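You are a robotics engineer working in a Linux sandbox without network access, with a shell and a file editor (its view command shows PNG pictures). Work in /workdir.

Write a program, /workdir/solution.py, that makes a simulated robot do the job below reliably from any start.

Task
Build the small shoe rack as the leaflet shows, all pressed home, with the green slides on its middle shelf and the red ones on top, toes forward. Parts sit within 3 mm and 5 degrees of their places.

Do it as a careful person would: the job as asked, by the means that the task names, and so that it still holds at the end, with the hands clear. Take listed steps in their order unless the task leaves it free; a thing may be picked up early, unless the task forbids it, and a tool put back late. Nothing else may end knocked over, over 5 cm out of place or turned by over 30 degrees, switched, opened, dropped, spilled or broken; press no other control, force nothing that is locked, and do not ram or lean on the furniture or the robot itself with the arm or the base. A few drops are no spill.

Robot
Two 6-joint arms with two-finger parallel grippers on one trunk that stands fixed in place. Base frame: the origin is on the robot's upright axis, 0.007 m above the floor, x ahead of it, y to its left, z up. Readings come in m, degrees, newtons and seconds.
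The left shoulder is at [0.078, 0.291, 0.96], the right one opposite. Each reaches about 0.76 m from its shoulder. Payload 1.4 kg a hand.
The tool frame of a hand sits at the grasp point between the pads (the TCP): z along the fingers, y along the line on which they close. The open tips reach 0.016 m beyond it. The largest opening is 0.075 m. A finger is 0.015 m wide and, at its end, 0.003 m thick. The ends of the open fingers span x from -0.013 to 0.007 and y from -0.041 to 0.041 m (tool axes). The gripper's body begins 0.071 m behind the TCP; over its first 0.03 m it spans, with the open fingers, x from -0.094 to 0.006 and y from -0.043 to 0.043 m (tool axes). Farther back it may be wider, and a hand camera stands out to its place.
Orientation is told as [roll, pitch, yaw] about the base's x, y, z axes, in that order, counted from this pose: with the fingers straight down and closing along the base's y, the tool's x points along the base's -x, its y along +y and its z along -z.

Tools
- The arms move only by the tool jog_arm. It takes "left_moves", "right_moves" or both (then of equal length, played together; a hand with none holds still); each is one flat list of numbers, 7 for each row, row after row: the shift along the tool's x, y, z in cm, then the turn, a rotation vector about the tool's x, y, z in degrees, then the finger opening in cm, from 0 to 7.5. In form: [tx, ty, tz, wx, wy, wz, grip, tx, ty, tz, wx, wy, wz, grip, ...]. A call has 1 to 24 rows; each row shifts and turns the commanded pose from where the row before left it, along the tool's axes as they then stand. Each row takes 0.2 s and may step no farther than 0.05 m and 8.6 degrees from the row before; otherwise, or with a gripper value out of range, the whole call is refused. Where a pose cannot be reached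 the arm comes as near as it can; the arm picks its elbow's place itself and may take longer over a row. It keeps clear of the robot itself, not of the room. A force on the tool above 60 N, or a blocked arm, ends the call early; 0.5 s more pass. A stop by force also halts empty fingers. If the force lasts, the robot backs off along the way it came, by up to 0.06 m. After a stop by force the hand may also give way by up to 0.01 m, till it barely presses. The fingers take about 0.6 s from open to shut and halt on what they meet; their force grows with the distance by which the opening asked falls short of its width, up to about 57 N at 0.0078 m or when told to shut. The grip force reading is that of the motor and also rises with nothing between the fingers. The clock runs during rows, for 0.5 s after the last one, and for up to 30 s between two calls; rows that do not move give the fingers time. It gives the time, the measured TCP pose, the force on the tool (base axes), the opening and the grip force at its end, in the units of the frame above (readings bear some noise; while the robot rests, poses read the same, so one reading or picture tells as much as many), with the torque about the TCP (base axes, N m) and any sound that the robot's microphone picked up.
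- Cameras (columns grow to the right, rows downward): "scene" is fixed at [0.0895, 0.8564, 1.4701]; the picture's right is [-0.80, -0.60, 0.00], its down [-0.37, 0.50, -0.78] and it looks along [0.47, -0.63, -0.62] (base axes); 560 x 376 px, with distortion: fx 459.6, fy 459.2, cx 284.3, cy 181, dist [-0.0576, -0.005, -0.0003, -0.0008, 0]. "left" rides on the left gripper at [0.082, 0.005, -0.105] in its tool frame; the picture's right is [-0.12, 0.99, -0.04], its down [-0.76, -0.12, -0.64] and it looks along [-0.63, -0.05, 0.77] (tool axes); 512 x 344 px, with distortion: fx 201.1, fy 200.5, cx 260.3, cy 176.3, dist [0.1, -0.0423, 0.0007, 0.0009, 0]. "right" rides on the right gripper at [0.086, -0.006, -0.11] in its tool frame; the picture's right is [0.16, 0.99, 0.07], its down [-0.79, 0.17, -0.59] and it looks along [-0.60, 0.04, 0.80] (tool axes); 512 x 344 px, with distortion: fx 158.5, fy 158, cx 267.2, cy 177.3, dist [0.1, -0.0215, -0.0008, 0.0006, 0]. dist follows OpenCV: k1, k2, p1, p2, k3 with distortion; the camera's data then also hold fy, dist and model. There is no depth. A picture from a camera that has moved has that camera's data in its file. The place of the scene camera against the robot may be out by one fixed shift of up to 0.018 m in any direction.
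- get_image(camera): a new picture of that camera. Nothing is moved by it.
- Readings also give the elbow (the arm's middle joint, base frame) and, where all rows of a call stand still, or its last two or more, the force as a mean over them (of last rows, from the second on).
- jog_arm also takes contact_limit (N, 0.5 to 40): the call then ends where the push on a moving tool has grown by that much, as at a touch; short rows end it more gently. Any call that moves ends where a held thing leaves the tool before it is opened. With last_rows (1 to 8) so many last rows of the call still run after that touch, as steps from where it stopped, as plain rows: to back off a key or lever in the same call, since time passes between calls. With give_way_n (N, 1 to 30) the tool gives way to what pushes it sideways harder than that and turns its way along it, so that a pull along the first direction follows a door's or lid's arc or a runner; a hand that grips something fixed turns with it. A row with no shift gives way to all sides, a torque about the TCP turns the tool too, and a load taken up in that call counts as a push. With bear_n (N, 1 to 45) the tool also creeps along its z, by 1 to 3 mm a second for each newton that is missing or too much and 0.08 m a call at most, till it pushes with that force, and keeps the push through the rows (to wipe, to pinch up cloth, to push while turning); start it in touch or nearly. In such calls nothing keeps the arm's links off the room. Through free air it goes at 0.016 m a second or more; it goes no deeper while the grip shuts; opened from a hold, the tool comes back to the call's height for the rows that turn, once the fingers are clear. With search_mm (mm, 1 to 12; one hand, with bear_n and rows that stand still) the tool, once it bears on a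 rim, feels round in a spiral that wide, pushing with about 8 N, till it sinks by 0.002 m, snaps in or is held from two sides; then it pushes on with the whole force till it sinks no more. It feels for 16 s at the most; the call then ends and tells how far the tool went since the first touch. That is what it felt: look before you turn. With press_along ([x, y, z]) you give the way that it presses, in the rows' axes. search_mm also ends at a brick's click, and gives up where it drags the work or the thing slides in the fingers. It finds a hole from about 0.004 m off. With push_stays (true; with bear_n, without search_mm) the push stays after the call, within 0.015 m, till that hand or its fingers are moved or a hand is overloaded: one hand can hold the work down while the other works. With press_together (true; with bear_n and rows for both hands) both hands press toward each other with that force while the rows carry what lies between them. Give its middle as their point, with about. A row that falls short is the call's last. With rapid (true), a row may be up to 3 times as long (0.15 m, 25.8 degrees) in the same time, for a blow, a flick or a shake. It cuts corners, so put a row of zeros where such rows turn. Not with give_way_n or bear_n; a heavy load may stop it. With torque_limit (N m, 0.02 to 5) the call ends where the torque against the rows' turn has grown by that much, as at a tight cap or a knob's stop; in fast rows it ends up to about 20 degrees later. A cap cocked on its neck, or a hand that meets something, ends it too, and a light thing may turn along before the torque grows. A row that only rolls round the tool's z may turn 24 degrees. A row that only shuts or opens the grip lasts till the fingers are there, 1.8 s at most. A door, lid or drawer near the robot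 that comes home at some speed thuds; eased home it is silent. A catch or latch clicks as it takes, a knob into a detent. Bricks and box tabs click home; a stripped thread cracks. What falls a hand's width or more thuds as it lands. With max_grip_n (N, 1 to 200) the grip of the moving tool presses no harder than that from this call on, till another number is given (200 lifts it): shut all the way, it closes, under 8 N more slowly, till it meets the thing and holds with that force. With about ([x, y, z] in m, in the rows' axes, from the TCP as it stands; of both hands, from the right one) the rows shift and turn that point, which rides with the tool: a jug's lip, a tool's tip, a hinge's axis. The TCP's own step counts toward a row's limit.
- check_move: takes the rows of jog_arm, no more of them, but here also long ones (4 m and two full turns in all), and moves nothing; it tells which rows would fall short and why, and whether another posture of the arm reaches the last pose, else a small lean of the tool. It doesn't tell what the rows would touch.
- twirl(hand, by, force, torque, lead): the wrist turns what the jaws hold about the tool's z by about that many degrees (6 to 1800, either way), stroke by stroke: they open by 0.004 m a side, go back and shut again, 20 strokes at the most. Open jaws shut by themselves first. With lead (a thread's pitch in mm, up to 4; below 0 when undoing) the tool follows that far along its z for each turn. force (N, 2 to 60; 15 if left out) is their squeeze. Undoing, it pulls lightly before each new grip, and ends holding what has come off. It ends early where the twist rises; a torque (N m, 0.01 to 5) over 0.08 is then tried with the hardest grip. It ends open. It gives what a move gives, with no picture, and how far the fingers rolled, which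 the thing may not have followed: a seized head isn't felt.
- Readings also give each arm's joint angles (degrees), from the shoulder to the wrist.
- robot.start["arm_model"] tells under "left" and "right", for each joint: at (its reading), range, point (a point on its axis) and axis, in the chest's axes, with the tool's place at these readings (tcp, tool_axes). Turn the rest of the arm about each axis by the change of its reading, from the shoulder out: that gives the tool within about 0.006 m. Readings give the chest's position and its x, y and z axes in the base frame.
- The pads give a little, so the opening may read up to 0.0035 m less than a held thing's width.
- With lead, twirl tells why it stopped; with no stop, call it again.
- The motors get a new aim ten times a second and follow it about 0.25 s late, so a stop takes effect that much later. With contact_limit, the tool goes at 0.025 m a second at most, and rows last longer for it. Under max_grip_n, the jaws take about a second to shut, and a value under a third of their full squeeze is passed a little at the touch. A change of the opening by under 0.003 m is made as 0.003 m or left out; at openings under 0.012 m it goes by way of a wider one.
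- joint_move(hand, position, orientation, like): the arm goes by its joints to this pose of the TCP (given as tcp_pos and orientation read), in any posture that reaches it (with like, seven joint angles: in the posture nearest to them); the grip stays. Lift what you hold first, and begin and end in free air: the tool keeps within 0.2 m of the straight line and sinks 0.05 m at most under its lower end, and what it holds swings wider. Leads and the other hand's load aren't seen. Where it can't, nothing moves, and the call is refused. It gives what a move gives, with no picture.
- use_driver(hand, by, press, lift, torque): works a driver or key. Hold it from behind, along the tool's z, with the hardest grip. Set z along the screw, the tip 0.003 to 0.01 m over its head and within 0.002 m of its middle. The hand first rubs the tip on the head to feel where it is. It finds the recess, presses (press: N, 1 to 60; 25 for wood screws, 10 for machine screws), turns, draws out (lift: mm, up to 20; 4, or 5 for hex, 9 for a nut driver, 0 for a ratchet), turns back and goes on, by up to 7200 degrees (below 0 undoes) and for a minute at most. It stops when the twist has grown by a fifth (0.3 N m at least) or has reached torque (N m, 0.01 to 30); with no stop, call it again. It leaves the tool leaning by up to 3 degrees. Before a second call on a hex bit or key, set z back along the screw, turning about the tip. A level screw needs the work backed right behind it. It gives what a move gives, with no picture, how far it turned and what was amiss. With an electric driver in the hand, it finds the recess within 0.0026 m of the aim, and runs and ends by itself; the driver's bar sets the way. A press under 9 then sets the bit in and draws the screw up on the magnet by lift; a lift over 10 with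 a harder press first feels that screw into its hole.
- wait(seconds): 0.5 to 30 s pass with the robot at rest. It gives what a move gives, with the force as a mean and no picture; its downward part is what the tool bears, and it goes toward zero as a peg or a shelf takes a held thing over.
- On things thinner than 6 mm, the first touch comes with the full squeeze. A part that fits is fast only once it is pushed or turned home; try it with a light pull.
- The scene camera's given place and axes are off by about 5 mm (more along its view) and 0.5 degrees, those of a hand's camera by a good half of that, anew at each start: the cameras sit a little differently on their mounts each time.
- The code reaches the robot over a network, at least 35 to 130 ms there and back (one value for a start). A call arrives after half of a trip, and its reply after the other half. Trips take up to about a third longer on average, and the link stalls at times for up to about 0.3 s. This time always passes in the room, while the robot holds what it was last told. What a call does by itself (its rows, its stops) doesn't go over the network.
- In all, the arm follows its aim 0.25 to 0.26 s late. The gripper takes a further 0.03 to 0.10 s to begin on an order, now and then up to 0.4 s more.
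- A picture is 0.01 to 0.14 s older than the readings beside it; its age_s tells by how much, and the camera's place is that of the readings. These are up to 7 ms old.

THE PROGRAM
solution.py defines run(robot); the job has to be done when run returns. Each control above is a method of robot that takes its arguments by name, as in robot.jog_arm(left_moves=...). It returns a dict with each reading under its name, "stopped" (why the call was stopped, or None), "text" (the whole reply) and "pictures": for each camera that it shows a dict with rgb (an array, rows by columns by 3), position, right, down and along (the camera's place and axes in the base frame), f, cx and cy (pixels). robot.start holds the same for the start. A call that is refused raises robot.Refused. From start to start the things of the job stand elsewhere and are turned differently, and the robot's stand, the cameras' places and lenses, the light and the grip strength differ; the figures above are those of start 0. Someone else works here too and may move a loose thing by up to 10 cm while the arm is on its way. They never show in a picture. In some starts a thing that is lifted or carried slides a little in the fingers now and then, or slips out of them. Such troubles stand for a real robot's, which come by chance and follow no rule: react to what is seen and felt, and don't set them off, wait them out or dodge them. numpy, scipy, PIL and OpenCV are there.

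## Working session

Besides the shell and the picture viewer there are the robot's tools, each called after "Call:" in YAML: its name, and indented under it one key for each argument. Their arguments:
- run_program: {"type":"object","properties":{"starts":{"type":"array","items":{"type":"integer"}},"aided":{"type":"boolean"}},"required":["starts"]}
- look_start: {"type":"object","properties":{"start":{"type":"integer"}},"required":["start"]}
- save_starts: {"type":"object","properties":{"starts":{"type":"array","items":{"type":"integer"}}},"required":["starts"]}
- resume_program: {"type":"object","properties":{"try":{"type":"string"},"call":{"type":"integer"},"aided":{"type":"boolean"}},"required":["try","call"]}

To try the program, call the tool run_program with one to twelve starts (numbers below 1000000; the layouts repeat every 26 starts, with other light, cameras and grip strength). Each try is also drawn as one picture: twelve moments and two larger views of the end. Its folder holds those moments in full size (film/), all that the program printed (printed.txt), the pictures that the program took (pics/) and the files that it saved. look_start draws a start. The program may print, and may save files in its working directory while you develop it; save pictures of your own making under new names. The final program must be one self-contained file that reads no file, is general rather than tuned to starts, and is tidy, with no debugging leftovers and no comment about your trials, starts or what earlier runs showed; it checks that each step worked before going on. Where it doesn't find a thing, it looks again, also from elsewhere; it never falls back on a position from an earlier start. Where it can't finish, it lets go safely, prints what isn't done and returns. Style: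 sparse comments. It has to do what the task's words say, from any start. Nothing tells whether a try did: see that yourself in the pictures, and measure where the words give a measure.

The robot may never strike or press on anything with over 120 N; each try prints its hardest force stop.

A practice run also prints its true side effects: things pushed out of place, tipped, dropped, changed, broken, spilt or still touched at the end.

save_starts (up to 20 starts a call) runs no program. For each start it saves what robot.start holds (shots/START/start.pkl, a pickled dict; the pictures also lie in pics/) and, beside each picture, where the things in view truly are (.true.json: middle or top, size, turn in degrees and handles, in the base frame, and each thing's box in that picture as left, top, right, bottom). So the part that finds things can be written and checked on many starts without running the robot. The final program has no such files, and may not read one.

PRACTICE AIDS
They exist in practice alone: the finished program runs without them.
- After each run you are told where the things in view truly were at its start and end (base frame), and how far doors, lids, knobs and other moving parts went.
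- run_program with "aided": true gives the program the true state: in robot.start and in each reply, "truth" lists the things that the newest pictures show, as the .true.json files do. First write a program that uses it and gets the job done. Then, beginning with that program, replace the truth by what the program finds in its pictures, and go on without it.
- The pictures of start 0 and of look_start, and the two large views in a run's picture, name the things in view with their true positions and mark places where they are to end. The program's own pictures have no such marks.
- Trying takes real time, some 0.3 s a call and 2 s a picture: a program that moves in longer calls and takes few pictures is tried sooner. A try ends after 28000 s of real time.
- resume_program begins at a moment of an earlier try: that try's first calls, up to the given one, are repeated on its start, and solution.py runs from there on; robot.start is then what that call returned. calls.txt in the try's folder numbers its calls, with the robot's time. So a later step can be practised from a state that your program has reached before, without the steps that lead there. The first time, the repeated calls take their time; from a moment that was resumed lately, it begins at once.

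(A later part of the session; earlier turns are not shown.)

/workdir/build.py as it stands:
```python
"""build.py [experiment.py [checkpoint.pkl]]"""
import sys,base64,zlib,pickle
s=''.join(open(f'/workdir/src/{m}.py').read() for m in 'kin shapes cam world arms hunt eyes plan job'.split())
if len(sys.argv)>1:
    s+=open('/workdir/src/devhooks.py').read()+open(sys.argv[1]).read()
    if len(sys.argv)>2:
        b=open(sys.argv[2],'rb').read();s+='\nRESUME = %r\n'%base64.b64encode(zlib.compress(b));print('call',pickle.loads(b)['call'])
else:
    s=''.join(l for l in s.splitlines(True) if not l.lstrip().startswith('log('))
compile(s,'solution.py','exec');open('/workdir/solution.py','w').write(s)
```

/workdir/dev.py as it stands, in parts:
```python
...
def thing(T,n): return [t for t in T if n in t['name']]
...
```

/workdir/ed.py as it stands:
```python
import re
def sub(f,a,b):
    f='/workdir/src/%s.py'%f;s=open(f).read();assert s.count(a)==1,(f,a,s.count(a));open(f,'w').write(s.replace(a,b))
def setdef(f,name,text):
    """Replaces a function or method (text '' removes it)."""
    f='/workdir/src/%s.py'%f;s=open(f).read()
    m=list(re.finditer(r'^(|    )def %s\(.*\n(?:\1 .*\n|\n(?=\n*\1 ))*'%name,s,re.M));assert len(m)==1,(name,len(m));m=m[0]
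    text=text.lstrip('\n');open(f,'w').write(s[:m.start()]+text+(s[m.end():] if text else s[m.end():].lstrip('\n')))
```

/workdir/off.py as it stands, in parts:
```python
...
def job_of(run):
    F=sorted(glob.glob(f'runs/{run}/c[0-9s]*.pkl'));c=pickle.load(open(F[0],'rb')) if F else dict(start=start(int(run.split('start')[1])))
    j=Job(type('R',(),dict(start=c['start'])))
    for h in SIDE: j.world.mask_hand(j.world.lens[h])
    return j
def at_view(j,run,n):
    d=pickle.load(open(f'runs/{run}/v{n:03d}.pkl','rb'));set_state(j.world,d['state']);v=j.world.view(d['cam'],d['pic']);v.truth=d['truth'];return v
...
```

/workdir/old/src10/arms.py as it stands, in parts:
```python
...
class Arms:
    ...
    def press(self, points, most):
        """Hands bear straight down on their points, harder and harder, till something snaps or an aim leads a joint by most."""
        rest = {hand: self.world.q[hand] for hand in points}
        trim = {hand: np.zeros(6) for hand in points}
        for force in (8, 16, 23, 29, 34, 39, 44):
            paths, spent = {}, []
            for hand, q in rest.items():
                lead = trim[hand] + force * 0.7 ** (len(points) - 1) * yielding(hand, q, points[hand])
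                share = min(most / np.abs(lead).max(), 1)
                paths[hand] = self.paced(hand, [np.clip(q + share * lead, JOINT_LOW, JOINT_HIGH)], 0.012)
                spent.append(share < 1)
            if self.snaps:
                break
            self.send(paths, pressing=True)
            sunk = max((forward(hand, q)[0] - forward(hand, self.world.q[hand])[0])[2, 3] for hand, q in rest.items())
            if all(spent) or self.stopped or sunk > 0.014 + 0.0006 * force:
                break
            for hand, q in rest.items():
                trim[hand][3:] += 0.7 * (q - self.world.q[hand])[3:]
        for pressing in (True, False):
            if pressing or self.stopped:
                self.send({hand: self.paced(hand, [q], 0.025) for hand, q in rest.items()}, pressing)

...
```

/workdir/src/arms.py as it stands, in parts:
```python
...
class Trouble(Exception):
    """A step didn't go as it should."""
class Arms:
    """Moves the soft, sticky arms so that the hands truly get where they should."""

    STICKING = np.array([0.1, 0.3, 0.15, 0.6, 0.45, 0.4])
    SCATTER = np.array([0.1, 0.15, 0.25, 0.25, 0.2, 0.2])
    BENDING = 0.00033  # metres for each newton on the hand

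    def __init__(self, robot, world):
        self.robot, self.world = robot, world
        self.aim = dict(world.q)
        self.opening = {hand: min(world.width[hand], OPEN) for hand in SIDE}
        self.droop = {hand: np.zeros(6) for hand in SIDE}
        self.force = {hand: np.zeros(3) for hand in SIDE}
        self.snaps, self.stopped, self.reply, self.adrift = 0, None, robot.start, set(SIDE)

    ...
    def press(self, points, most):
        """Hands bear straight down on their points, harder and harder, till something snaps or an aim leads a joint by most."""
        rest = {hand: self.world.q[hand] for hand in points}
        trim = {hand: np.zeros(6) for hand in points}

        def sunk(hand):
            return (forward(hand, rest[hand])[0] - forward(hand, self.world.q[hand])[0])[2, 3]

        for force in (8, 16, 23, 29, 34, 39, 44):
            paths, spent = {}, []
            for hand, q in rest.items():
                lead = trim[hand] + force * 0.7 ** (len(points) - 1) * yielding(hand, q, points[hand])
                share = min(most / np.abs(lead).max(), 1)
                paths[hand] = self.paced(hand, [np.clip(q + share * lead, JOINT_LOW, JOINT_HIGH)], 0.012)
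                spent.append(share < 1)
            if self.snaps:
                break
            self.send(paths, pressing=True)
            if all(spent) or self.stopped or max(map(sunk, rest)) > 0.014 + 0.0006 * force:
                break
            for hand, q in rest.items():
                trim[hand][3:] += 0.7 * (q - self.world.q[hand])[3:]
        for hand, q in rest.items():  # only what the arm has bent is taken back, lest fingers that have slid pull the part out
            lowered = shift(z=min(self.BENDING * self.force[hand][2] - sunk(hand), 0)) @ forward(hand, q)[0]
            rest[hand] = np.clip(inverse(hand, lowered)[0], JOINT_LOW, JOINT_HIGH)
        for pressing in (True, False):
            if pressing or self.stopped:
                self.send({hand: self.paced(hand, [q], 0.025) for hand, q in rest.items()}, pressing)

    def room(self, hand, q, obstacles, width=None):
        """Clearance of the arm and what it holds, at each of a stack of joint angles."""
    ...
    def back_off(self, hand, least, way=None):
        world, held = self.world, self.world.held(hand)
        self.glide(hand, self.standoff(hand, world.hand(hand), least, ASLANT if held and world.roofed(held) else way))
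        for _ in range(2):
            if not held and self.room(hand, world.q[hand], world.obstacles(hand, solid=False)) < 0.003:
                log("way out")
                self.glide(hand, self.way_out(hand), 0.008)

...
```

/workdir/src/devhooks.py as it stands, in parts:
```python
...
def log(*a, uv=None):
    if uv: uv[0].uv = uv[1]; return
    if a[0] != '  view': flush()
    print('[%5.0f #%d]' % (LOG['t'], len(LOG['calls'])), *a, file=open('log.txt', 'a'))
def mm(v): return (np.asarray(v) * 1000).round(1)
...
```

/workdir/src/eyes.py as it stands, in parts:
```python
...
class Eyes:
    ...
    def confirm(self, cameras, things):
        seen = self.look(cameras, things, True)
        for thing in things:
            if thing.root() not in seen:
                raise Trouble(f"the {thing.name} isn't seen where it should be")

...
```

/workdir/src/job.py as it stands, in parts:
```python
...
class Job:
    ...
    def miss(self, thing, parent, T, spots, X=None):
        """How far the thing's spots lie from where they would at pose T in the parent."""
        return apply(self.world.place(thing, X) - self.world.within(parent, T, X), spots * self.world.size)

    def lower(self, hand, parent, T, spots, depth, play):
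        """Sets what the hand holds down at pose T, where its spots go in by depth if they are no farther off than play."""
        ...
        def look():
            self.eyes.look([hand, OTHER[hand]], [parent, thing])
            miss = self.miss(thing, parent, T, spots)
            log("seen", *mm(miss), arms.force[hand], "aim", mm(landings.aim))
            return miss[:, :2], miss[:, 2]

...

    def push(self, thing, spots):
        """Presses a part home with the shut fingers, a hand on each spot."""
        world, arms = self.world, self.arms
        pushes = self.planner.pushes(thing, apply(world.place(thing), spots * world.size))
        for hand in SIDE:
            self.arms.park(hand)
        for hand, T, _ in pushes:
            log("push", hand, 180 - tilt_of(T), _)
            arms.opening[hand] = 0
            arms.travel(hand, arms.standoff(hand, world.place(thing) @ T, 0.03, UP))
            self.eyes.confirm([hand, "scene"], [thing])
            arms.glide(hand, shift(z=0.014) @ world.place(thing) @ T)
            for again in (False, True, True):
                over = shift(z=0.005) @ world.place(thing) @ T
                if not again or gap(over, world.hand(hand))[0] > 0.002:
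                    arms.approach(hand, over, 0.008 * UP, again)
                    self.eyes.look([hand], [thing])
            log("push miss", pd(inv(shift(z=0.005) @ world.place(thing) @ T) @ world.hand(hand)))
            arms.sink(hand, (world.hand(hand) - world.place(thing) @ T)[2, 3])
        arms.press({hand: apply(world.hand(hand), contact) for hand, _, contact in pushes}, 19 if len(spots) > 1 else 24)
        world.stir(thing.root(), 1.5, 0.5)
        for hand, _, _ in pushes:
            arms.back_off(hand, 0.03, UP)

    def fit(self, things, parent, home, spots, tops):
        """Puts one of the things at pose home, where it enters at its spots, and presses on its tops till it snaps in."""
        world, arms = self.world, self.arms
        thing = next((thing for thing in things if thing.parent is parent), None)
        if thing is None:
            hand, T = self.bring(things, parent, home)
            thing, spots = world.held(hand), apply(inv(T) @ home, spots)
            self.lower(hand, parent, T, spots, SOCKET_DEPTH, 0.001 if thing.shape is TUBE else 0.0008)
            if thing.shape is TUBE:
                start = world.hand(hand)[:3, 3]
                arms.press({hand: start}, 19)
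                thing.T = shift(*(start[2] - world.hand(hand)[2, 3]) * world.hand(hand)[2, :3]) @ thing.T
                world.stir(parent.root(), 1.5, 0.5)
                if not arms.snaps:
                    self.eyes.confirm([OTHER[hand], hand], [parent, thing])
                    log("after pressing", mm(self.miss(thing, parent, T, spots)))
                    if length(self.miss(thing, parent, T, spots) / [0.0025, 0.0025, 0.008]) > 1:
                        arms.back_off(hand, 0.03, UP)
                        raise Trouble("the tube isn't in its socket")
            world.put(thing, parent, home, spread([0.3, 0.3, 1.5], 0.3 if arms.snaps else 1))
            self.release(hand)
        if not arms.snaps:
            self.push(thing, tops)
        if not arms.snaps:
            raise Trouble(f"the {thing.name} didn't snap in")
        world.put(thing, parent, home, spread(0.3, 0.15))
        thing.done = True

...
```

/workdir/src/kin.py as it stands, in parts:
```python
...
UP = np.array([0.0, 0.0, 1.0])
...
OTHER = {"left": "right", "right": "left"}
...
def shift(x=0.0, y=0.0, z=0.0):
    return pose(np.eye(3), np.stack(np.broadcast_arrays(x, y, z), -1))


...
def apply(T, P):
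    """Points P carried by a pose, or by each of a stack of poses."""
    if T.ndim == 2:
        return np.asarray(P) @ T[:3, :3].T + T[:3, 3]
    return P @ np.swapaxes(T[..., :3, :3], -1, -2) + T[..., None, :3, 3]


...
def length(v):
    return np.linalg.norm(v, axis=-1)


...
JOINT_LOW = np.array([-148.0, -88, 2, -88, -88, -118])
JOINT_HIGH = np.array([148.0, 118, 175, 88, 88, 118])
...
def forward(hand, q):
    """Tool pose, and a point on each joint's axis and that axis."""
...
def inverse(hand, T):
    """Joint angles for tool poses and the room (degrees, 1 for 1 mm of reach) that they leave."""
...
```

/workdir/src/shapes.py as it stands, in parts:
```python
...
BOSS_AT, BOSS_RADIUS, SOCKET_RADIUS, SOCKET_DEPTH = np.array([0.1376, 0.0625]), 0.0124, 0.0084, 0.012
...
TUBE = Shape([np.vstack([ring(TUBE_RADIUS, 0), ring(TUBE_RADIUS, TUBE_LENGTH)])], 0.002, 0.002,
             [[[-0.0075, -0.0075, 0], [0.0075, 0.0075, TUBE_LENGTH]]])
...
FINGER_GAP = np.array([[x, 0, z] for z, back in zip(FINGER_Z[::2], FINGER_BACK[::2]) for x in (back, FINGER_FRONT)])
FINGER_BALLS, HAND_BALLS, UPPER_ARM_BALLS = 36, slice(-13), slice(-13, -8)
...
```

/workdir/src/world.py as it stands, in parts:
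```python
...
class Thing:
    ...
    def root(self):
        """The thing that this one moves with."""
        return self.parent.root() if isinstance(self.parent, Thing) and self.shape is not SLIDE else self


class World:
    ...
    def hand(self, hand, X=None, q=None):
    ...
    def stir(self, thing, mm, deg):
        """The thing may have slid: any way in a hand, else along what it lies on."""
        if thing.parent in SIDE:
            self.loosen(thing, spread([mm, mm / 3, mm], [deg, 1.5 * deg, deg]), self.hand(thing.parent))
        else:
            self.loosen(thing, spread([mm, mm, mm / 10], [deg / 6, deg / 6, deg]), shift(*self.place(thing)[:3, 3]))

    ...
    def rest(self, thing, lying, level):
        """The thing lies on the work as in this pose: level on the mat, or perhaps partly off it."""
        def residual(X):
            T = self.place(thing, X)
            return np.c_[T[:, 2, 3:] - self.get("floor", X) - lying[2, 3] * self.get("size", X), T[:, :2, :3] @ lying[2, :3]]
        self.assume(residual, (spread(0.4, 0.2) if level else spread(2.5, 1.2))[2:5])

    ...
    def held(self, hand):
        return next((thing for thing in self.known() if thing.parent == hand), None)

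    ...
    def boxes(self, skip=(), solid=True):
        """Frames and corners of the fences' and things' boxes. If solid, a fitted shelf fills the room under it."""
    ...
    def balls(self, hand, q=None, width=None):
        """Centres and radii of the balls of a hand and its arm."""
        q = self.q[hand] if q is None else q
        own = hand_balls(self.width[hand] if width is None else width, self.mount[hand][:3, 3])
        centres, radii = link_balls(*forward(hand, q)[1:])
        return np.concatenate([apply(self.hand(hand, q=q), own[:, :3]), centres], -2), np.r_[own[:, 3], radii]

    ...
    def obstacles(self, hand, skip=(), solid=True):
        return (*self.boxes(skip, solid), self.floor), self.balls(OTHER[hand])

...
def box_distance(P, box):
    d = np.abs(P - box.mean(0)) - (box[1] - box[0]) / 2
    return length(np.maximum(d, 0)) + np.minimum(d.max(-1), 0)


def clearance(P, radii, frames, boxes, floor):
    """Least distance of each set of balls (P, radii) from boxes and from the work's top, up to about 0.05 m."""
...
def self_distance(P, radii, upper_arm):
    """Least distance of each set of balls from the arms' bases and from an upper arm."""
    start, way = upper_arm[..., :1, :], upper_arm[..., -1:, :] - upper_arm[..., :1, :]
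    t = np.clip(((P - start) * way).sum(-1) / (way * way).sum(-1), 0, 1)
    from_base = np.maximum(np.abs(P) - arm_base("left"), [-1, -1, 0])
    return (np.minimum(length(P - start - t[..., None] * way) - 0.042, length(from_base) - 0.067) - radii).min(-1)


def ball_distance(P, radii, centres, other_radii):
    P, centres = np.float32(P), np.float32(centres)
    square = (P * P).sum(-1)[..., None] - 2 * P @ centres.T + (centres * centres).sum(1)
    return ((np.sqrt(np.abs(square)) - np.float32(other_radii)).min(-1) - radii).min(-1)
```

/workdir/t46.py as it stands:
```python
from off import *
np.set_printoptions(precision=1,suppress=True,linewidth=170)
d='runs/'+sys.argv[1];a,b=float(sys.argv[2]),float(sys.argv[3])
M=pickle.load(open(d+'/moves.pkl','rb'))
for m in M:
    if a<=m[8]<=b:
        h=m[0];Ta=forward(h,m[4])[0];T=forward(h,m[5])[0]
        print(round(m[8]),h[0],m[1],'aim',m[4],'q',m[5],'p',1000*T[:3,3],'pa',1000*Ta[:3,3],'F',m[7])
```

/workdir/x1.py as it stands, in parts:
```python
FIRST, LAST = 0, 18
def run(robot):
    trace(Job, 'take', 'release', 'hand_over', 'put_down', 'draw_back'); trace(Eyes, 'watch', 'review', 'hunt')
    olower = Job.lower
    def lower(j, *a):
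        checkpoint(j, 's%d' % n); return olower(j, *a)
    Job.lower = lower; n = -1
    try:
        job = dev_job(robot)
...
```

View /workdir/v/a.png

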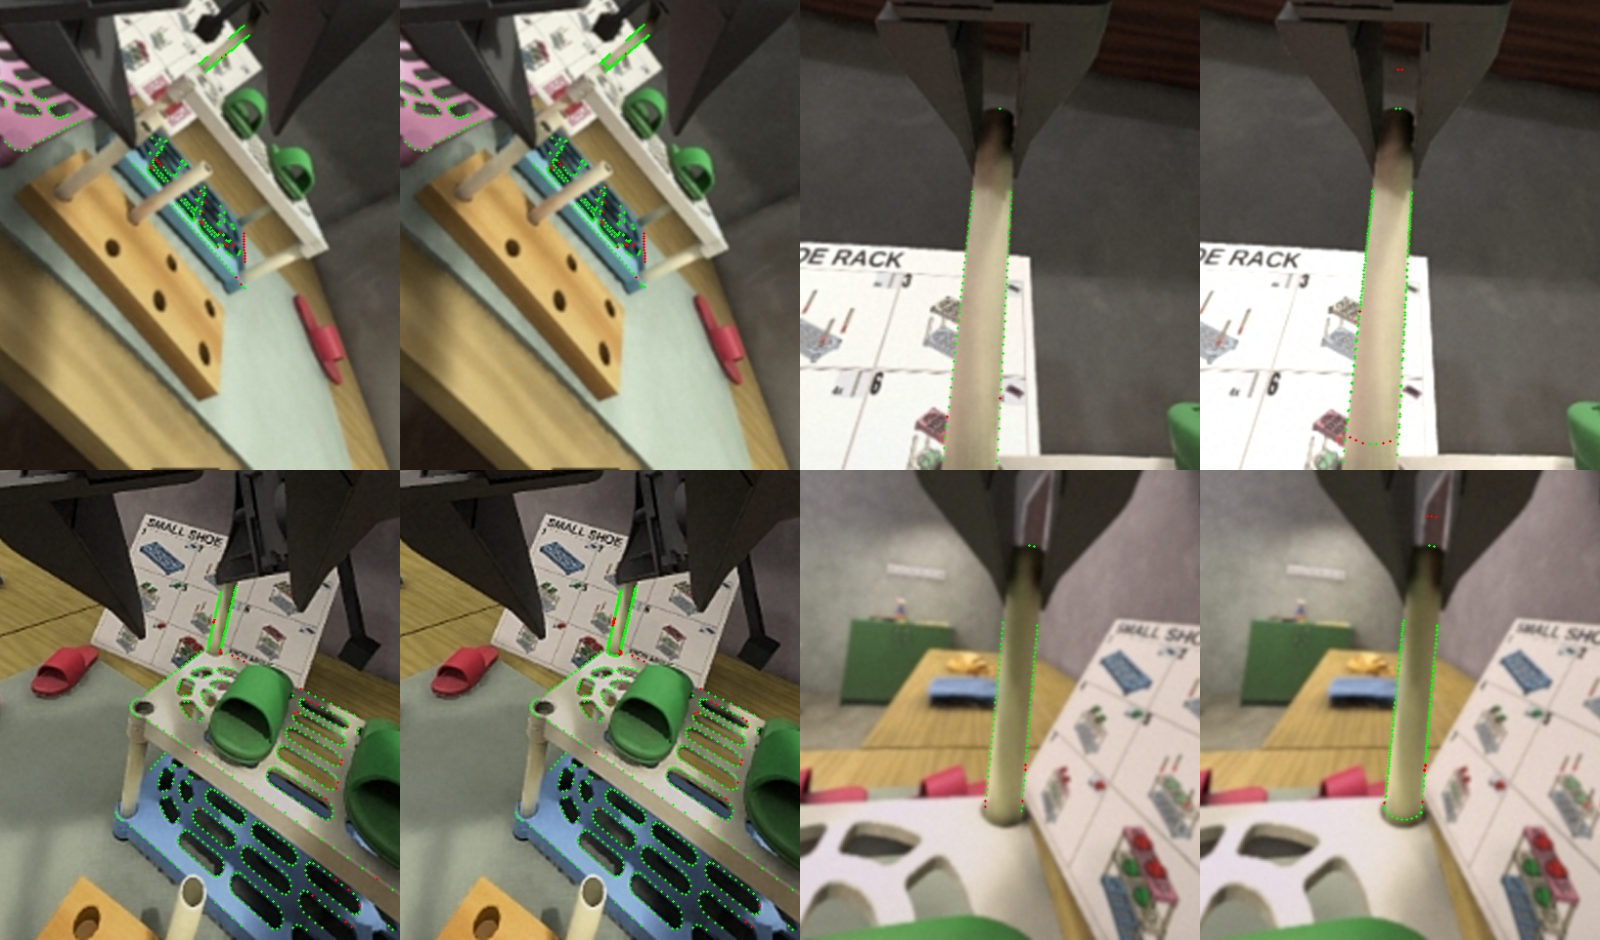

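```bash
cd /workdir && cp -r src old/src11 && python - <<'E'
from ed import *
sub('arms','''    BENDING = 0.00033  # metres for each newton on the hand
''','')
sub('arms','''
        def sunk(hand):
            return (forward(hand, rest[hand])[0] - forward(hand, self.world.q[hand])[0])[2, 3]

''','')
sub('arms','''            if all(spent) or self.stopped or max(map(sunk, rest)) > 0.014 + 0.0006 * force:
''','''            sunk = max((forward(hand, q)[0] - forward(hand, self.world.q[hand])[0])[2, 3] for hand, q in rest.items())
            if all(spent) or self.stopped or sunk > 0.014 + 0.0006 * force:
''')
sub('arms','''        for hand, q in rest.items():  # only what the arm has bent is taken back, lest fingers that have slid pull the part out
            lowered = shift(z=min(self.BENDING * self.force[hand][2] - sunk(hand), 0)) @ forward(hand, q)[0]
            rest[hand] = np.clip(inverse(hand, lowered)[0], JOINT_LOW, JOINT_HIGH)
''','')
sub('job','''            self.lower(hand, parent, T, spots, SOCKET_DEPTH, 0.001 if thing.shape is TUBE else 0.0008)
            if thing.shape is TUBE:
                start = world.hand(hand)[:3, 3]
                arms.press({hand: start}, 19)
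                thing.T = shift(*(start[2] - world.hand(hand)[2, 3]) * world.hand(hand)[2, :3]) @ thing.T
                world.stir(parent.root(), 1.5, 0.5)
                if not arms.snaps:
                    self.eyes.confirm([OTHER[hand], hand], [parent, thing])
                    log("after pressing", mm(self.miss(thing, parent, T, spots)))
                    if length(self.miss(thing, parent, T, spots) / [0.0025, 0.0025, 0.008]) > 1:
                        arms.back_off(hand, 0.03, UP)
                        raise Trouble("the tube isn't in its socket")
''','''            if thing.shape is TUBE:
                self.insert(hand, parent, T, spots)
            else:
                self.lower(hand, parent, T, spots, SOCKET_DEPTH, 0.0008)
''')
sub('job','''    def push(self, thing, spots):
''','''    def insert(self, hand, parent, T, foot):
        """Presses the held tube into its socket. Without a snap, it is drawn out to show its foot and tried once more."""
        world, arms, tube = self.world, self.arms, self.world.held(hand)
        for again in (False, True):
            self.lower(hand, parent, T, foot, SOCKET_DEPTH, 0.001)
            arms.press({hand: world.hand(hand)[:3, 3]}, 19)
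            world.stir(parent.root(), 1.5, 0.5)
            if arms.snaps:
                return
            self.eyes.look([OTHER[hand], hand], [parent, tube])
            log("after pressing", mm(self.miss(tube, parent, T, foot)))
            if again and length(self.miss(tube, parent, T, foot)[0, :2]) < 0.0035:
                return
            arms.back_off(hand, 0.035, UP)
        raise Trouble("the tube isn't in its socket")

    def push(self, thing, spots):
''')
E
diff <(sed -n '/def press/,/def room/p' old/src10/arms.py) <(sed -n '/def press/,/def room/p' src/arms.py) && echo same; grep -n -B6 -A4 "way out" runs/048_start183/log.txt | cut -c1-130; grep -h -B5 -A1 "TROUBLE" runs/048_start168/log.txt | cut -c1-130;  grep -h "TROUBLE" runs/048_start181/log.txt | cut -c1-190; cat src/plan.py
```

```text
same
752-[ 1125 #856]   view 446 left bl2(121,0.96,0.8) cr0(106,0.77,0.5) pi1(174,0.93,1.5) re7(60,0.63,0.8)
753-[ 1125 #856]   view 447 right bl2(348,0.93,0.2) cr0(80,0.73,0.2)
754-[ 1125 #856]   view 448 scene bl2(294,0.94,0.2) cr0(159,0.87,0.1) pi1(220,0.99,0.2) re7(110,0.87,0.6)
755-[ 1125 #856] slide off [-1.4 -0.9 -0.1] [0.14 0.09 1.55]
756-[ 1125 #856] CHECKPOINT 18
757-[ 1125 #856] > draw_back
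758:[ 1130 #858] way out
[  274 #226]   view 117 left bl0(138,0.96,0.1) cr1(494,0.95,0.2)
[  274 #226] seen [-0.6 -0.4  3.7] [-0.5 -0.3  4.5] [-0.6 -0.4  2.7] [-0.5 -0.4  3.5] [ 0.1 -1.  -0.6] aim [0. 0.]
[  276 #229]   view 118 right bl0(306,0.93,0.6)
[  276 #229]   view 119 left bl0(117,0.97,0.1) cr1(506,0.96,0.2)
[  276 #229] seen [-0.  -0.7 -5.3] [-0.1 -0.7 -3.4] [-0.1 -0.6 -5.8] [-0.2 -0.6 -3.9] [-0.9 -0.8  0.1] aim [0. 0.]
[  276 #229] TROUBLE a pose is out of reach
[  276 #229] > draw_back
[ 1082 #806] TROUBLE a move ended early: stopped in row 9 (right hand): the held thing left the tool; the commanded pose is now the measured one
[ 1164 #852] TROUBLE a move ended early: stopped in row 7 (left hand): the held thing left the tool; the commanded pose is now the measured one
[ 1189 #873] TROUBLE the red slide isn't seen where it should be


# ---------------------------------------------------------------- choosing grips and places

NEVER, NARROW, BATCH = 1000.0, 0.005, 5000
SAME = {TUBE: np.array([flip @ pose(rz(a)) for flip in (np.eye(4), pose(rx(180), TUBE_LENGTH * UP)) for a in range(0, 360, 15)]),
        SHELF: pose(rz([0, 180])), SLIDE: np.eye(4)[None]}
# How far to the side the fingers may come down: a slide's soft, round strap makes way for them.
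NUDGES = {TUBE: np.zeros(1), SHELF: np.zeros(1), SLIDE: np.array([0, -0.003, 0.003, -0.006, 0.006])}


class Grip:
    """A hand's pose in a thing, the opening to come with, the width that it holds, and its drawback."""

    def __init__(self, T, opening, width, cost):
        self.T, self.opening, self.width, self.cost = T, opening, width, cost


def grips_for(shape, s):
    if shape is TUBE:
        return [Grip(pose(tool_axes(0, tilt), (TUBE_LENGTH * s - 0.016) * UP) @ shift(z=-short), 0.04, 2 * TUBE_RADIUS * s,
                     cost + (tilt < 0)) for tilt in range(-90, 91, 6) for short, cost in ((0, 0), (0.008, 3.2), (0.011, 14))]
    if shape is SLIDE:
        strap = [Grip(pose(tool_axes(heading, tilt), np.array([0.017 + way * back, 0, 0.024]) * s), OPEN, SLIDE_WIDTH * s,
                      abs(tilt - 15) / 40 + 60 * back)
                 for heading, way in ((0, -1), (180, 1)) for tilt in (-20, 0, 15, 25, *range(33, 75, 4)) for back in (0, 0.012)]
        aslant = [Grip(pose(rx(lean) @ tool_axes(heading, tilt), (x * s, 0, 0.029)), OPEN, SLIDE_WIDTH * s, 6 + abs(lean) / 3)
                  for heading, x in ((0, 0.011), (180, 0.023)) for tilt in (0, 15, 30, 38, 46) for lean in (-16, -8, 8, 16)]
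        heel = [Grip(pose(tool_axes(0, tilt), (x * s, 0, 0.005)) @ shift(*-FINGERTIP), OPEN, 0.047 * s, 12)
                for x in (-0.02, -0.036) for tilt in range(20, 50, 5)]
        return strap + aslant + heel
    rim = [Grip(pose(tool_axes(heading, tilt), (0, RIM_AT * s, 0)), 0.026, 0.0134 * s, abs(tilt - 15) / 40)
           for heading in (0, 180) for tilt in range(-18, 55, 3)]
    edge = [Grip(pose(tool_axes(heading, 90) @ rz(roll), np.array([x, 0.002 - SHELF_HALF[1], -SKIRT / 2]) * s), 0.04, SKIRT * s,
                 1 + abs(heading - 90) / 60 + 15 * abs(x))
            for heading in range(45, 136, 15) for roll in (-90, 90) for x in (-0.05, 0, 0.05)]
    rib = [Grip(pose(tool_axes(heading, tilt), (SLOT_PITCH[0] / 2 * s, heading / 90 * (tilt - 21) * 0.00018, -0.009)) @ shift(-0.0015, 0, -0.016),
                0.03, 0.008 * s, 12 + abs(tilt - 21) / 40) for heading in (-90, 90) for tilt in range(0, 55, 3)]
    return rim + edge + rib


def way_off(T):
    """The way that a hand leaves a grip: up, or backwards if one finger is much lower than the other."""
    return np.where(np.abs(T[..., 2, 1:2]) < 0.4, UP, -T[..., :3, 2])


def backed(T, distance):
    return pose(T[..., :3, :3], T[..., :3, 3] + np.asarray(distance)[..., None] * way_off(T))


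class Planner:
    def __init__(self, world):
        self.world = world
        self.whim = 0.0  # chance's part in a choice, so that what has failed isn't tried for ever

    def grips(self, thing, hand):
        """The grips at which the hand's body stays off the thing itself."""
        s = self.world.size
        body = hand_balls(OPEN, self.world.mount[hand][:3, 3])[FINGER_BALLS:]
        grips = grips_for(thing.shape, s)
        centres = apply(np.array([grip.T for grip in grips]), body[:, :3])
        room = np.min([box_distance(centres, box * s) for box in thing.shape.boxes], 0) - body[:, 3]
        return [grip for grip, free in zip(grips, room.min(1)) if free > 0.006]

    def rate(self, hand, poses, opening, skip=(), bearing_on=None, margin=1.0):
        """Cost of each hand pose, by the room for the joints and round the arm, there and on the way in."""
        world, flat = self.world, poses.reshape(-1, 4, 4)
        if len(flat) > BATCH:
            batches = np.array_split(flat, 1 + len(flat) // BATCH)
            return np.concatenate([self.rate(hand, batch, opening, skip, bearing_on, margin) for batch in batches]).reshape(poses.shape[:-2])
        cost, live = np.zeros(len(flat)), np.flatnonzero(inverse(hand, flat)[1] > -20)
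        floor = min([world.floor] + [world.outline(thing)[:, 2].min() + 0.001 for thing in skip if thing.placed()])
        boxes = (*world.boxes(skip), floor)
        for distance in (0, 0.04):
            if not len(live):
                break
            q, room = world.joints_for(hand, backed(flat[live], distance))
            if bearing_on is not None and not distance:
                give = yielding(hand, q, apply(flat[live], bearing_on[None])[:, 0])
                cost[live] += 3 * length(give[:, 3:])
                room = np.minimum(room, 10 + joint_room(q + 45 * give))
            live, q, room = (a[room > 4 * margin] for a in (live, q, room))
            centres, radii = world.balls(hand, q, opening)
            fingers, body = (clearance(centres[:, part], radii[part], *boxes) for part in np.s_[:FINGER_BALLS, FINGER_BALLS:])
            own = self_distance(centres[:, HAND_BALLS], radii[HAND_BALLS], centres[:, UPPER_ARM_BALLS])
            clear = np.min([fingers + 0.006, body, own], 0)
            cost[live] += 0.012 / np.clip(clear, 0.001, 0.025) + 150 * np.maximum(0.018 - body, 0)
            cost[live] += 8 / np.minimum(room, 30) + (q[:, 0] / 70) ** 4
            live = live[clear > 0.006 * margin]
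        result = np.full(len(flat), NEVER)
        result[live] = cost[live]
        return result.reshape(poses.shape[:-2])

    def rate_grips(self, hand, thing, places, grips, pressing=False, margin=1.0):
        """Costs by place, grip and way round."""
        turns = scaled(SAME[thing.shape], self.world.size)
        poses = places[..., None, None, :, :] @ turns @ np.array([grip.T for grip in grips])[:, None]
        bearing_on = np.zeros(3) if pressing and thing.shape is TUBE else None
        cost = self.rate(hand, poses, max(grip.width for grip in grips) + NARROW, [thing], bearing_on, margin)
        askew = 25 * poses[..., 2, 1] ** 2 * (thing.shape is TUBE)
        own = np.array([grip.cost / 2 for grip in grips])
        if bearing_on is not None:  # a tube that lies back between the fingers can't be seen going in
            own += [NEVER * (apply(inv(grip.T), TUBE.middle)[0] < -0.025) for grip in grips]
        return cost + askew + own[:, None]

    def turned(self, thing, grip, way):
        return Grip(scaled(SAME[thing.shape][way], self.world.size) @ grip.T, grip.opening, grip.width, grip.cost)

    def pick(self, things, goal):
        """The hand, thing and grip that get to the goal with the least trouble."""
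        options = []
        grips = {hand: self.grips(things[0], hand) for hand in SIDE}
        ahead = {hand: self.rate_grips(hand, things[0], goal, grips[hand], True).min(1) for hand in SIDE}
        if things[0].shape is SLIDE:
            ahead = self.relay(things[0], goal)[0]
        if things[0].shape is SHELF:
            edge = {hand: min(cost for cost, grip in zip(ahead[hand], grips[hand]) if abs(grip.T[2, 1]) > 0.7) for hand in SIDE}
            ahead = {hand: np.minimum(ahead[hand], [4 + edge[OTHER[hand]] + 6 * grip.cost for grip in grips[hand]]) for hand in SIDE}
        for hand, (rank, thing) in itertools.product(SIDE, enumerate(thing for thing in things if thing.placed())):
            nudges = NUDGES[thing.shape]
            cost = self.rate_grips(hand, thing, self.world.place(thing) @ shift(y=nudges), grips[hand])
            cost = (cost + 1500 * np.abs(nudges)[:, None, None]).min(0) + np.minimum(ahead[hand], 30)[:, None]
            cost += self.whim * self.world.rng.normal(3, 1, cost.shape)
            if self.world.roofed(thing):
                exits = shift(*np.vstack([far * ASLANT[far * ASLANT[:, 2] < 0.06] for far in (0.06, 0.11)]).T) @ self.world.place(thing)
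                cost += self.rate_grips(hand, thing, exits[self.free(thing, exits, 0.01)], grips[hand]).min(0, initial=NEVER)
            g, way = np.unravel_index(cost.argmin(), cost.shape)
            if cost.min() < NEVER:
                in_the_way = thing in self.world.fallen() or self.world.place(thing)[2, 3] > self.world.floor + STOREY
                options.append((cost.min() + 0.6 * (rank // 2) - 100 * in_the_way, hand, thing, self.turned(thing, grips[hand][g], way)))
        if not options:
            raise Trouble(f"no hand can take the {things[0].name}")
        return min(options, key=lambda option: option[0])[1:]

    def present_grip(self, hand):
        thing = self.world.held(hand)
        return Grip(inv(self.world.relative(thing, hand)), thing.girth + 0.012, thing.girth, 0)

    def delivery(self, hand, goal):
        """The way round in which the hand can bring what it holds to the goal, or None."""
        thing = self.world.held(hand)
        cost = self.rate_grips(hand, thing, goal, [self.present_grip(hand)], True, 0.4)[0]
        return SAME[thing.shape][cost.argmin()] if cost.min() < NEVER else None

    def push_options(self, hand, thing, point):
        """Ways for a hand's shut fingers to bear down on a point: cost, pose in the thing, spot of the hand, its arm's balls."""
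        world, options = self.world, []
        ways = [(FINGERTIP, range(0, 88 if thing.shape is SHELF else 43, 3))]
        ways += [(np.array([FINGER_FRONT, 0, z]), [90]) for z in (-0.04, -0.025, -0.01) if thing.shape is TUBE]
        for spot, tilts in ways:
            poses = pose(tool_axes(*combinations(range(-120, 121, 3), tilts)), point) @ shift(*-spot)
            cost = self.rate(hand, shift(z=0.006) @ poses, 0, bearing_on=spot)
            options += [(c, T, spot) for c, T in zip(cost, poses) if c < NEVER]
        return [(cost, inv(world.place(thing)) @ T, spot, world.balls(hand, world.joints_for(hand, T)[0], 0))
                for cost, T, spot in sorted(options, key=lambda option: option[0])[:60]]

    def pushes(self, thing, points):
        """For each of one or two points (the left one first) a hand, its pose in the thing and the spot that bears."""
        choices = []
        for hands in itertools.combinations(SIDE, len(points)):
            options = [[(hand, *option) for option in self.push_options(hand, thing, point)] for hand, point in zip(hands, points)]
            choices += itertools.product(*options)
        for choice in sorted(choices, key=lambda choice: sum(option[1] for option in choice)):
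            if len(choice) == 1 or ball_distance(*choice[0][4], *choice[1][4]) > 0.04:
                return [(hand, T, spot) for hand, _, T, spot, _ in choice]
        raise Trouble(f"no hand can press the {thing.name}")

    def entry(self, hand, thing, grip):
        """The widest opening at which the fingers keep off the things around, and the hand's pose in the thing for it."""
        world, options = self.world, []
        for nudge, opening in itertools.product(NUDGES[thing.shape], np.linspace(grip.opening, grip.width + NARROW, 6)):
            T = shift(y=nudge) @ grip.T
            centres, radii = world.balls(hand, world.joints_for(hand, world.place(thing) @ T)[0], opening)
            clear = clearance(centres[:FINGER_BALLS], radii[:FINGER_BALLS], *world.boxes([thing]), 0)
            options.append((min(clear, 0.002) - abs(nudge) / 2, opening, T))
        return max(options, key=lambda option: option[0])[1:]

    def onward(self, hand, thing, goal, count):
        """The best grips and their costs; with a goal, those that suit it, also if they come out a little off."""
        grips = self.grips(thing, hand)
        if goal is None:
            costs = self.world.rng.normal([3 + grip.cost for grip in grips], 0.5)
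        else:
            ways = np.vstack([0 * UP, ring(1, 0, 4)])
            sags = pose(rot(np.radians(5 if thing.shape is SHELF else 2) * ways[1:]))
            costs = self.rate_grips(hand, thing, goal @ np.vstack([shift(*0.005 * ways.T), sags]), grips, True).min(-1)
            costs = np.where(costs[0] < NEVER, np.minimum(costs, costs[0] + 8).mean(0), NEVER)
        best = np.argsort(costs)[:count]
        return [grips[g] for g in best], costs[best]

    def free(self, thing, places, margin, skip=()):
        points = apply(places, thing.shape.points * self.world.size)
        return clearance(points, 0, *self.world.boxes([thing, *skip]), 0) > margin

    def offers(self, hand):
        """Places in free air where the hand can hold out what it has: a shelf level, a tube roughly so."""
        world, thing, held = self.world, self.world.held(hand), self.present_grip(hand)
        *spot, heading, tilt = world.rng.uniform([0.22, -0.4, 0.14, -180, 0], [0.6, 0.4, 0.42, 180, 75], (60000, 5)).T
        turns = rz(heading) if thing.shape is SHELF else tool_axes(heading, tilt) @ held.T[:3, :3].T
        places = shift(z=world.floor) @ shift(*spot) @ pose(turns)
        fit = (inverse(hand, places @ held.T)[1] > 10) & (apply(places, box_corners(*thing.shape.boxes[0]))[..., 0].min(1) > 0.15)
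        places = places[fit & ((np.abs(places[:, 2, 2]) < 0.7) | (thing.shape is SHELF))]
        return places[self.free(thing, places, 0.03)][:500 if thing.shape is SHELF else 150]

    def meeting(self, giver, goal):
        """Where one hand holds a thing out, and the grip with which the other takes it."""
        world, taker = self.world, OTHER[giver]
        thing, held, places = world.held(giver), self.present_grip(giver), self.offers(giver)
        grips, ahead = self.onward(taker, thing, goal, 70 if thing.shape is SHELF else 14)
        poses = scaled(SAME[thing.shape], world.size) @ np.array([grip.T for grip in grips])[:, None]
        balls = {hand: hand_balls(0.04, world.mount[hand][:3, 3]) for hand in SIDE}
        apart = ball_distance(apply(poses, balls[taker][:, :3]), balls[taker][:, 3], apply(held.T, balls[giver][:, :3]), balls[giver][:, 3])
        cost = self.rate_grips(taker, thing, places, grips) + ahead[:, None] + NEVER * (apart < 0.015) + 0.2 / np.clip(apart, 0.015, 0.06)
        cost += (self.rate(giver, places @ held.T, held.opening, [thing]) + ~self.free(thing, places, 0.05))[:, None, None]
        for k, g, way in zip(*np.unravel_index(np.argsort(cost, None)[:(cost < NEVER).sum()], cost.shape)):
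            theirs = world.balls(giver, world.joints_for(giver, backed(places[k] @ held.T, [0, 0.04]))[0], 0.04)
            ours = world.balls(taker, world.joints_for(taker, backed(places[k] @ poses[g, way], [0, 0.05]))[0], 0.04)
            if ball_distance(*ours, theirs[0].reshape(-1, 3), np.tile(theirs[1], 2)).min() > min(0.03, 0.8 * apart[g, way]):
                return places[k], self.turned(thing, grips[g], way)
        return None

    def stations(self, thing):
        """Free places to put a thing down: on the work, on the block or on a shelf."""
        world, n = self.world, 8000 if thing.shape is SHELF else 1500
        spots = list(world.ground_spots(n))
        for support in world.shelves[1:] + [world.block]:
            covered = any(tube.done and tube.parent is support for tube in world.tubes)
            if thing.shape is SLIDE and support.placed() and not covered:
                top = support.shape.boxes[0, 1] * world.size
                spots += list(apply(world.place(support), top * world.rng.uniform([-0.7, -0.4, 1], [0.7, 0.4, 1], (n // 15, 3))))
        places = pose(rz(world.rng.uniform(0, 360, len(spots))), spots) @ scaled(lying(thing), world.size)
        return places[self.free(thing, shift(z=0.01) @ places, 0.008)]

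    def relay(self, thing, goal):
        """Costs of getting to the goal, by way of places to grip anew: for each hand's grips, and for those places."""
        places, direct, here = self.stations(thing), {}, {}
        for hand in SIDE:
            grips = self.grips(thing, hand)
            direct[hand] = self.rate_grips(hand, thing, goal, grips, True).min(-1)
            here[hand] = self.rate_grips(hand, thing, places, grips).min(-1)
        ahead = direct
        for _ in range(3):
            onward = 2 + np.min([(here[hand] + ahead[hand]).min(1) for hand in SIDE], 0)
            ahead = {hand: np.minimum(direct[hand], (here[hand] + onward[:, None]).min(0, initial=NEVER)) for hand in SIDE}
        return ahead, places, onward

    def station(self, hand, goal):
        """Where to put down what the hand holds; with a goal, on the way there. What can't be laid flat is set on one end."""
        thing, held = self.world.held(hand), self.present_grip(hand)
        places, onward = (self.stations(thing), 0) if goal is None else self.relay(thing, goal)[1:]
        for tip in [np.eye(3)] + [turn(way * deg) for deg in (20, 45) for turn in (ry, rx) for way in (1, -1)]:
            lift = -apply(lying(thing) @ pose(tip), thing.shape.points)[:, 2].min() * self.world.size
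            tipped = shift(z=lift) @ places @ pose(tip)
            cost = onward + self.rate(hand, tipped @ held.T, held.opening, [thing])
            if (cost < NEVER).any():
                return tipped[cost.argmin()]
        return None
```

```bash
cd /workdir && cat off.py | head -40; python t46.py 048_start183 1085 1140 | cut -c1-150; sed -n '735,760p' runs/048_start183/log.txt | grep -v view | cut -c1-120
```

```text
"""Offline replay helpers."""
import os,sys
os.environ['MODS']='kin shapes cam world arms hunt eyes plan job devhooks';os.environ['OMP_NUM_THREADS']=os.environ['OPENBLAS_NUM_THREADS']='1'
exec(open('/workdir/dev.py').read())
def log(*a,uv=None):
    if uv: uv[0].uv=uv[1]
    else: print(*a)
def job_of(run):
    F=sorted(glob.glob(f'runs/{run}/c[0-9s]*.pkl'));c=pickle.load(open(F[0],'rb')) if F else dict(start=start(int(run.split('start')[1])))
    j=Job(type('R',(),dict(start=c['start'])))
    for h in SIDE: j.world.mask_hand(j.world.lens[h])
    return j
def at_view(j,run,n):
    d=pickle.load(open(f'runs/{run}/v{n:03d}.pkl','rb'));set_state(j.world,d['state']);v=j.world.view(d['cam'],d['pic']);v.truth=d['truth'];return v
def overlay(w,v,things=None,k=2,fits=()):
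    im=cv2.resize(v.rgb,None,fx=k,fy=k,interpolation=cv2.INTER_CUBIC)
    for t in (w.known() if things is None else things):
        T=scaled(inv(w.camera(v.camera))@w.place(t),1/w.size);uv,ok=v.project(apply(T,t.shape.edges(inv(T)[:3,3])[:,:3]))
        for u in uv[ok]: cv2.circle(im,tuple(int(a) for a in (u+.5)*k),0 if k<3 else 1,(255,0,255),-1)
    for f in fits:
        if f and f.count:
            for u,m in zip(f.uv,f.met): cv2.circle(im,tuple(int(a) for a in (u+.5)*k),1,(0,255,0) if m else (255,0,0),-1)
    cv2.drawContours(im,[c*k for c in cv2.findContours(v.mask,cv2.RETR_LIST,cv2.CHAIN_APPROX_SIMPLE)[0]],-1,(255,255,0))
    return im if v.camera=='scene' else im[::-1,::-1]
def crop(w,v,th,size=400,extra=None,fit=None):
    T=scaled(inv(w.camera(v.camera))@w.place(th),1/w.size);uv,ok=v.project(apply(T,th.shape.edges(inv(T)[:3,3])[:,:3]))
    c=((uv.min(0)+uv.max(0))/2);r=np.ptp(uv,axis=0).max()*.62;k=size/2/r
    im=cv2.warpAffine(v.rgb,np.array([[k,0,size/2-k*c[0]],[0,k,size/2-k*c[1]]]),(size,size),flags=cv2.INTER_CUBIC)
    im=np.uint8(255*(im/255)**.7)
    if fit is None:
        for u in uv[ok]: cv2.circle(im,tuple(int(round(a)) for a in (u-c)*k+size/2),1,(255,0,255),-1)
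    elif fit and fit.count:
        for u,m in zip(fit.uv,fit.met): cv2.circle(im,tuple(int(round(a)) for a in (u-c)*k+size/2),1,(0,0,255) if m else (255,0,255),-1)
    return im if v.camera=='scene' else im[::-1,::-1]
def tile(ims,c=4):
    ims=list(ims)+[ims[0]*0]*(-len(ims)%c);cv2.imwrite('v/a.png',np.vstack([np.hstack(ims[i:i+c]) for i in range(0,len(ims),c)])[...,::-1])
def tour_view(j,d):
    set_state(j.world,d['state']);v=j.world.view(d['cam'],d['pic']);v.truth=d['truth'];return v
1085 l travel aim [-37.2  37.   41.6  45.5  13.6 -11.1] q [-37.   36.4  41.9  46.4  12.9 -10.8] p [ 537.   -23.4 1109.4] pa [ 540.4  -26.  1109.6] F [
1087 l glide aim [-36.8  33.4  52.6  37.7  13.5 -11.2] q [-36.9  33.3  53.1  38.5  13.3 -11.1] p [ 538.9  -21.6 1084.2] pa [ 541.8  -23.  1089. ] F [ 
1090 l glide aim [-36.8  31.   64.4  28.3  13.4 -11.1] q [-36.8  31.1  64.7  29.   13.3 -11. ] p [ 540.1  -21.3 1049.6] pa [ 542.2  -22.5 1055.1] F [ 
1093 l glide aim [-36.7  31.5  64.   29.5  13.  -11.1] q [-36.7  31.2  64.5  28.9  13.2 -11. ] p [ 541.2  -21.  1050.9] pa [ 540.8  -22.1 1049.8] F [-
1097 l grip aim [-36.7  31.5  64.   29.5  13.  -11.1] q [-36.6  31.1  64.6  28.9  13.1 -11.1] p [ 541.   -21.  1051.1] pa [ 540.8  -22.1 1049.8] F [-1
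1098 l glide aim [-36.8  34.5  50.4  40.2  13.3 -11. ] q [-36.6  33.4  52.3  39.1  13.2 -11.1] p [ 539.7  -19.7 1087.6] pa [ 540.7  -22.4 1087.7] F [-
1100 l travel aim [-36.6  32.3  53.5  37.4  11.9  -9.4] q [-36.6  32.1  54.5  38.3  12.4 -10.3] p [ 535.9  -18.2 1085.7] pa [ 539.2  -22.1 1094.4] F [
1103 l glide aim [-37.   30.1  62.7  29.4  13.7 -11. ] q [-36.7  30.4  62.9  30.7  12.7 -10.6] p [ 537.7  -20.9 1064.7] pa [ 540.3  -22.9 1073.5] F [ 
1106 l approach aim [-37.1  29.7  65.1  27.4  13.6 -11. ] q [-36.8  29.8  65.7  28.6  13.  -10.8] p [ 536.7  -20.4 1055.9] pa [ 540.   -23.5 1064.7] F
1109 l approach aim [-37.1  29.3  66.4  25.8  13.7 -11. ] q [-36.8  29.4  66.9  26.8  13.2 -10.8] p [ 538.7  -20.6 1056.5] pa [ 540.7  -24.  1065.1] F
1111 l sink aim [-37.1  29.1  67.4  24.9  13.7 -11. ] q [-36.9  29.3  67.9  25.8  13.2 -10.8] p [ 538.3  -21.4 1052.7] pa [ 540.8  -24.  1061.4] F [ 2
1113 l relax aim [-37.   29.5  67.3  25.4  13.3 -10.6] q [-36.9  29.5  67.7  26.   13.1 -10.7] p [ 538.4  -21.8 1052.3] pa [ 540.1  -24.3 1057. ] F [ 
1114 l grip aim [-37.   29.5  67.3  25.4  13.3 -10.6] q [-36.8  29.4  67.9  25.6  13.2 -10.8] p [ 539.1  -21.7 1053.1] pa [ 540.1  -24.3 1057. ] F [ 1
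1117 l glide aim [-37.   34.5  45.7  42.6  13.3 -10.6] q [-36.8  34.1  46.1  41.9  13.1 -10.7] p [ 540.5  -22.4 1116. ] pa [ 539.2  -23.4 1113.3] F [-
1122 l travel aim [-22.1  12.7  69.5  55.7 -24.8 -89.4] q [-22.   12.6  70.2  54.3 -24.4 -89.1] p [ 439.8   29.4 1156. ] pa [ 436.7   29.  1156.9] F [
1125 l travel aim [-39.8  13.5  76.9  49.2  28.2 -86.2] q [-39.5  13.   77.3  49.7  27.1 -86.8] p [ 452.5   23.8 1088.8] pa [ 455.4   22.6 1089.6] F [
1128 l glide aim [-39.7  13.3  76.6  49.7  27.5 -86.7] q [-39.6  13.   77.2  49.6  27.2 -86.8] p [ 452.8   23.5 1090. ] pa [ 453.6   22.3 1091.5] F [-
1130 r glide aim [ -3.2 -21.2  88.6  87.3  -1.8  -0. ] q [ -3.  -21.4  89.1  86.5  -1.6  -0.2] p [ 251.8 -314.9 1118.8] pa [ 249.8 -315.6 1119.9] F [-
1134 r glide aim [-17.6 -11.1  79.1  82.   23.6  -8.4] q [-17.4 -11.5  79.9  82.3  22.8  -7.9] p [ 313.6 -317.7 1143.3] pa [ 317.2 -317.9 1146.4] F [-
1137 l travel aim [ 38.1 -29.  110.7  71.1   1.2  -2.2] q [ 38.7 -29.  110.8  70.5   1.2  -2.4] p [ 214.2  425.5 1051.8] pa [ 213.5  422.8 1051.9] F [
1139 r travel aim [ -3.3 -29.2 111.1  71.6  -1.6  -0.5] q [ -3.7 -29.6 111.3  72.4  -0.7  -1.5] p [ 248.2 -315.6 1048.9] pa [ 252.4 -316.4 1050.1] F [
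[ 1111 #842] seen [ 0.4  0.3 -0.9] [ 0.4  0.4 -0.9] [ 2.1 -1.7  0.3] aim [0. 0.]
[ 1111 #842] > release left pink shelf1
[ 1117 #848] slide off [-0.9 -1.2 -0. ] [0.08 0.   1.2 ]
[ 1117 #848] CHECKPOINT 16
[ 1117 #848] STEP 16 the check of a red slide
[ 1117 #848] > watch left  
[ 1122 #852] slide off [-1.3 -0.2 -0.4] [ 0.06 -0.37 -0.18]
[ 1122 #852] CHECKPOINT 17
[ 1122 #852] STEP 17 the check of a red slide
[ 1122 #852] > watch left  
[ 1125 #856] slide off [-1.4 -0.9 -0.1] [0.14 0.09 1.55]
[ 1125 #856] CHECKPOINT 18
[ 1125 #856] > draw_back
[ 1130 #858] way out
```

```bash
cd /workdir && cat > t48.py <<'E'
from off import *
run='048_start183';j=job_of(run);v=at_view(j,run,448);w=j.world;h='right'
for q in (w.q[h],np.array([-3,-21.4,89.1,86.5,-1.6,-.2])):
    c,r=w.balls(h,q);o=w.obstacles(h,solid=False)
    print(q,'own',2*self_distance(c[HAND_BALLS],r[HAND_BALLS],c[UPPER_ARM_BALLS]),'clear',clearance(c,r,*o[0]),'other',ball_distance(c,r,*o[1]))
    d=[clearance(c[i:i+1],r[i:i+1],*o[0]) for i in range(len(c))];i=np.argmin(d);print(i,len(c),c[i],r[i],[float(np.round(box_distance(apply(T,c[i]),b),3)) for T,b in zip(*o[0][:2])][:4])
E
python t48.py
```

```text
[ -2.9727 -29.0597 110.811   72.1494  -1.612    0.0245] own 0.11132935233531202 clear -0.026116188526153564 other 0.2000839784145355
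57 66 [-0.0481 -0.2944  1.1908] 0.046 [0.326, 0.713, 0.02, 0.815]
[ -3.  -21.4  89.1  86.5  -1.6  -0.2] own 0.13154468842442982 clear -0.015533383846282958 other 0.20586170089244843
57 66 [-0.0162 -0.296   1.2058] 0.046 [0.341, 0.687, 0.03, 0.784]
```

```bash
cd /workdir && grep -n "FINGER_GAP\|HAND_BALLS =" src/shapes.py; python - <<'E'
from ed import *
sub('arms','''            if not held and self.room(hand, world.q[hand], world.obstacles(hand, solid=False)) < 0.003:
''','''            if not held and clearance(apply(world.hand(hand), FINGER_GAP), 0, *world.boxes(solid=False), 0) < 0.003:
''')
E
cat mockall.sh; python build.py x1.py && (timeout 500 python mock.py 0 7 2>&1 | tail -4)
```

```text
133:FINGER_GAP = np.array([[x, 0, z] for z, back in zip(FINGER_Z[::2], FINGER_BACK[::2]) for x in (back, FINGER_FRONT)])
cd /workdir; python mock.py 0 2 4 6 8 10 12 14 16 18 20 22 24 > /tmp/m0 2>/tmp/e0 & python mock.py 1 3 5 7 9 11 13 15 17 19 21 23 25 > /tmp/m1 2>/tmp/e1; wait; sort -n /tmp/m0 /tmp/m1; tail -n 4 /tmp/e0 /tmp/e1
0 r41 l29 r17 l11 r45 | l40 | l14 l25 | r53 (25N) l42 r35 l24 | | l14 r89 | r14 l56 | r32 l44 | | | 493s sim 52s cpu
7 r41 l29 r11 r23 l44 | r14 r33 | l32 r33 | r59 l48 r29 r35 | | r14 l89 | l14 r48 | r44 r45 | | | 534s sim 54s cpu
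```

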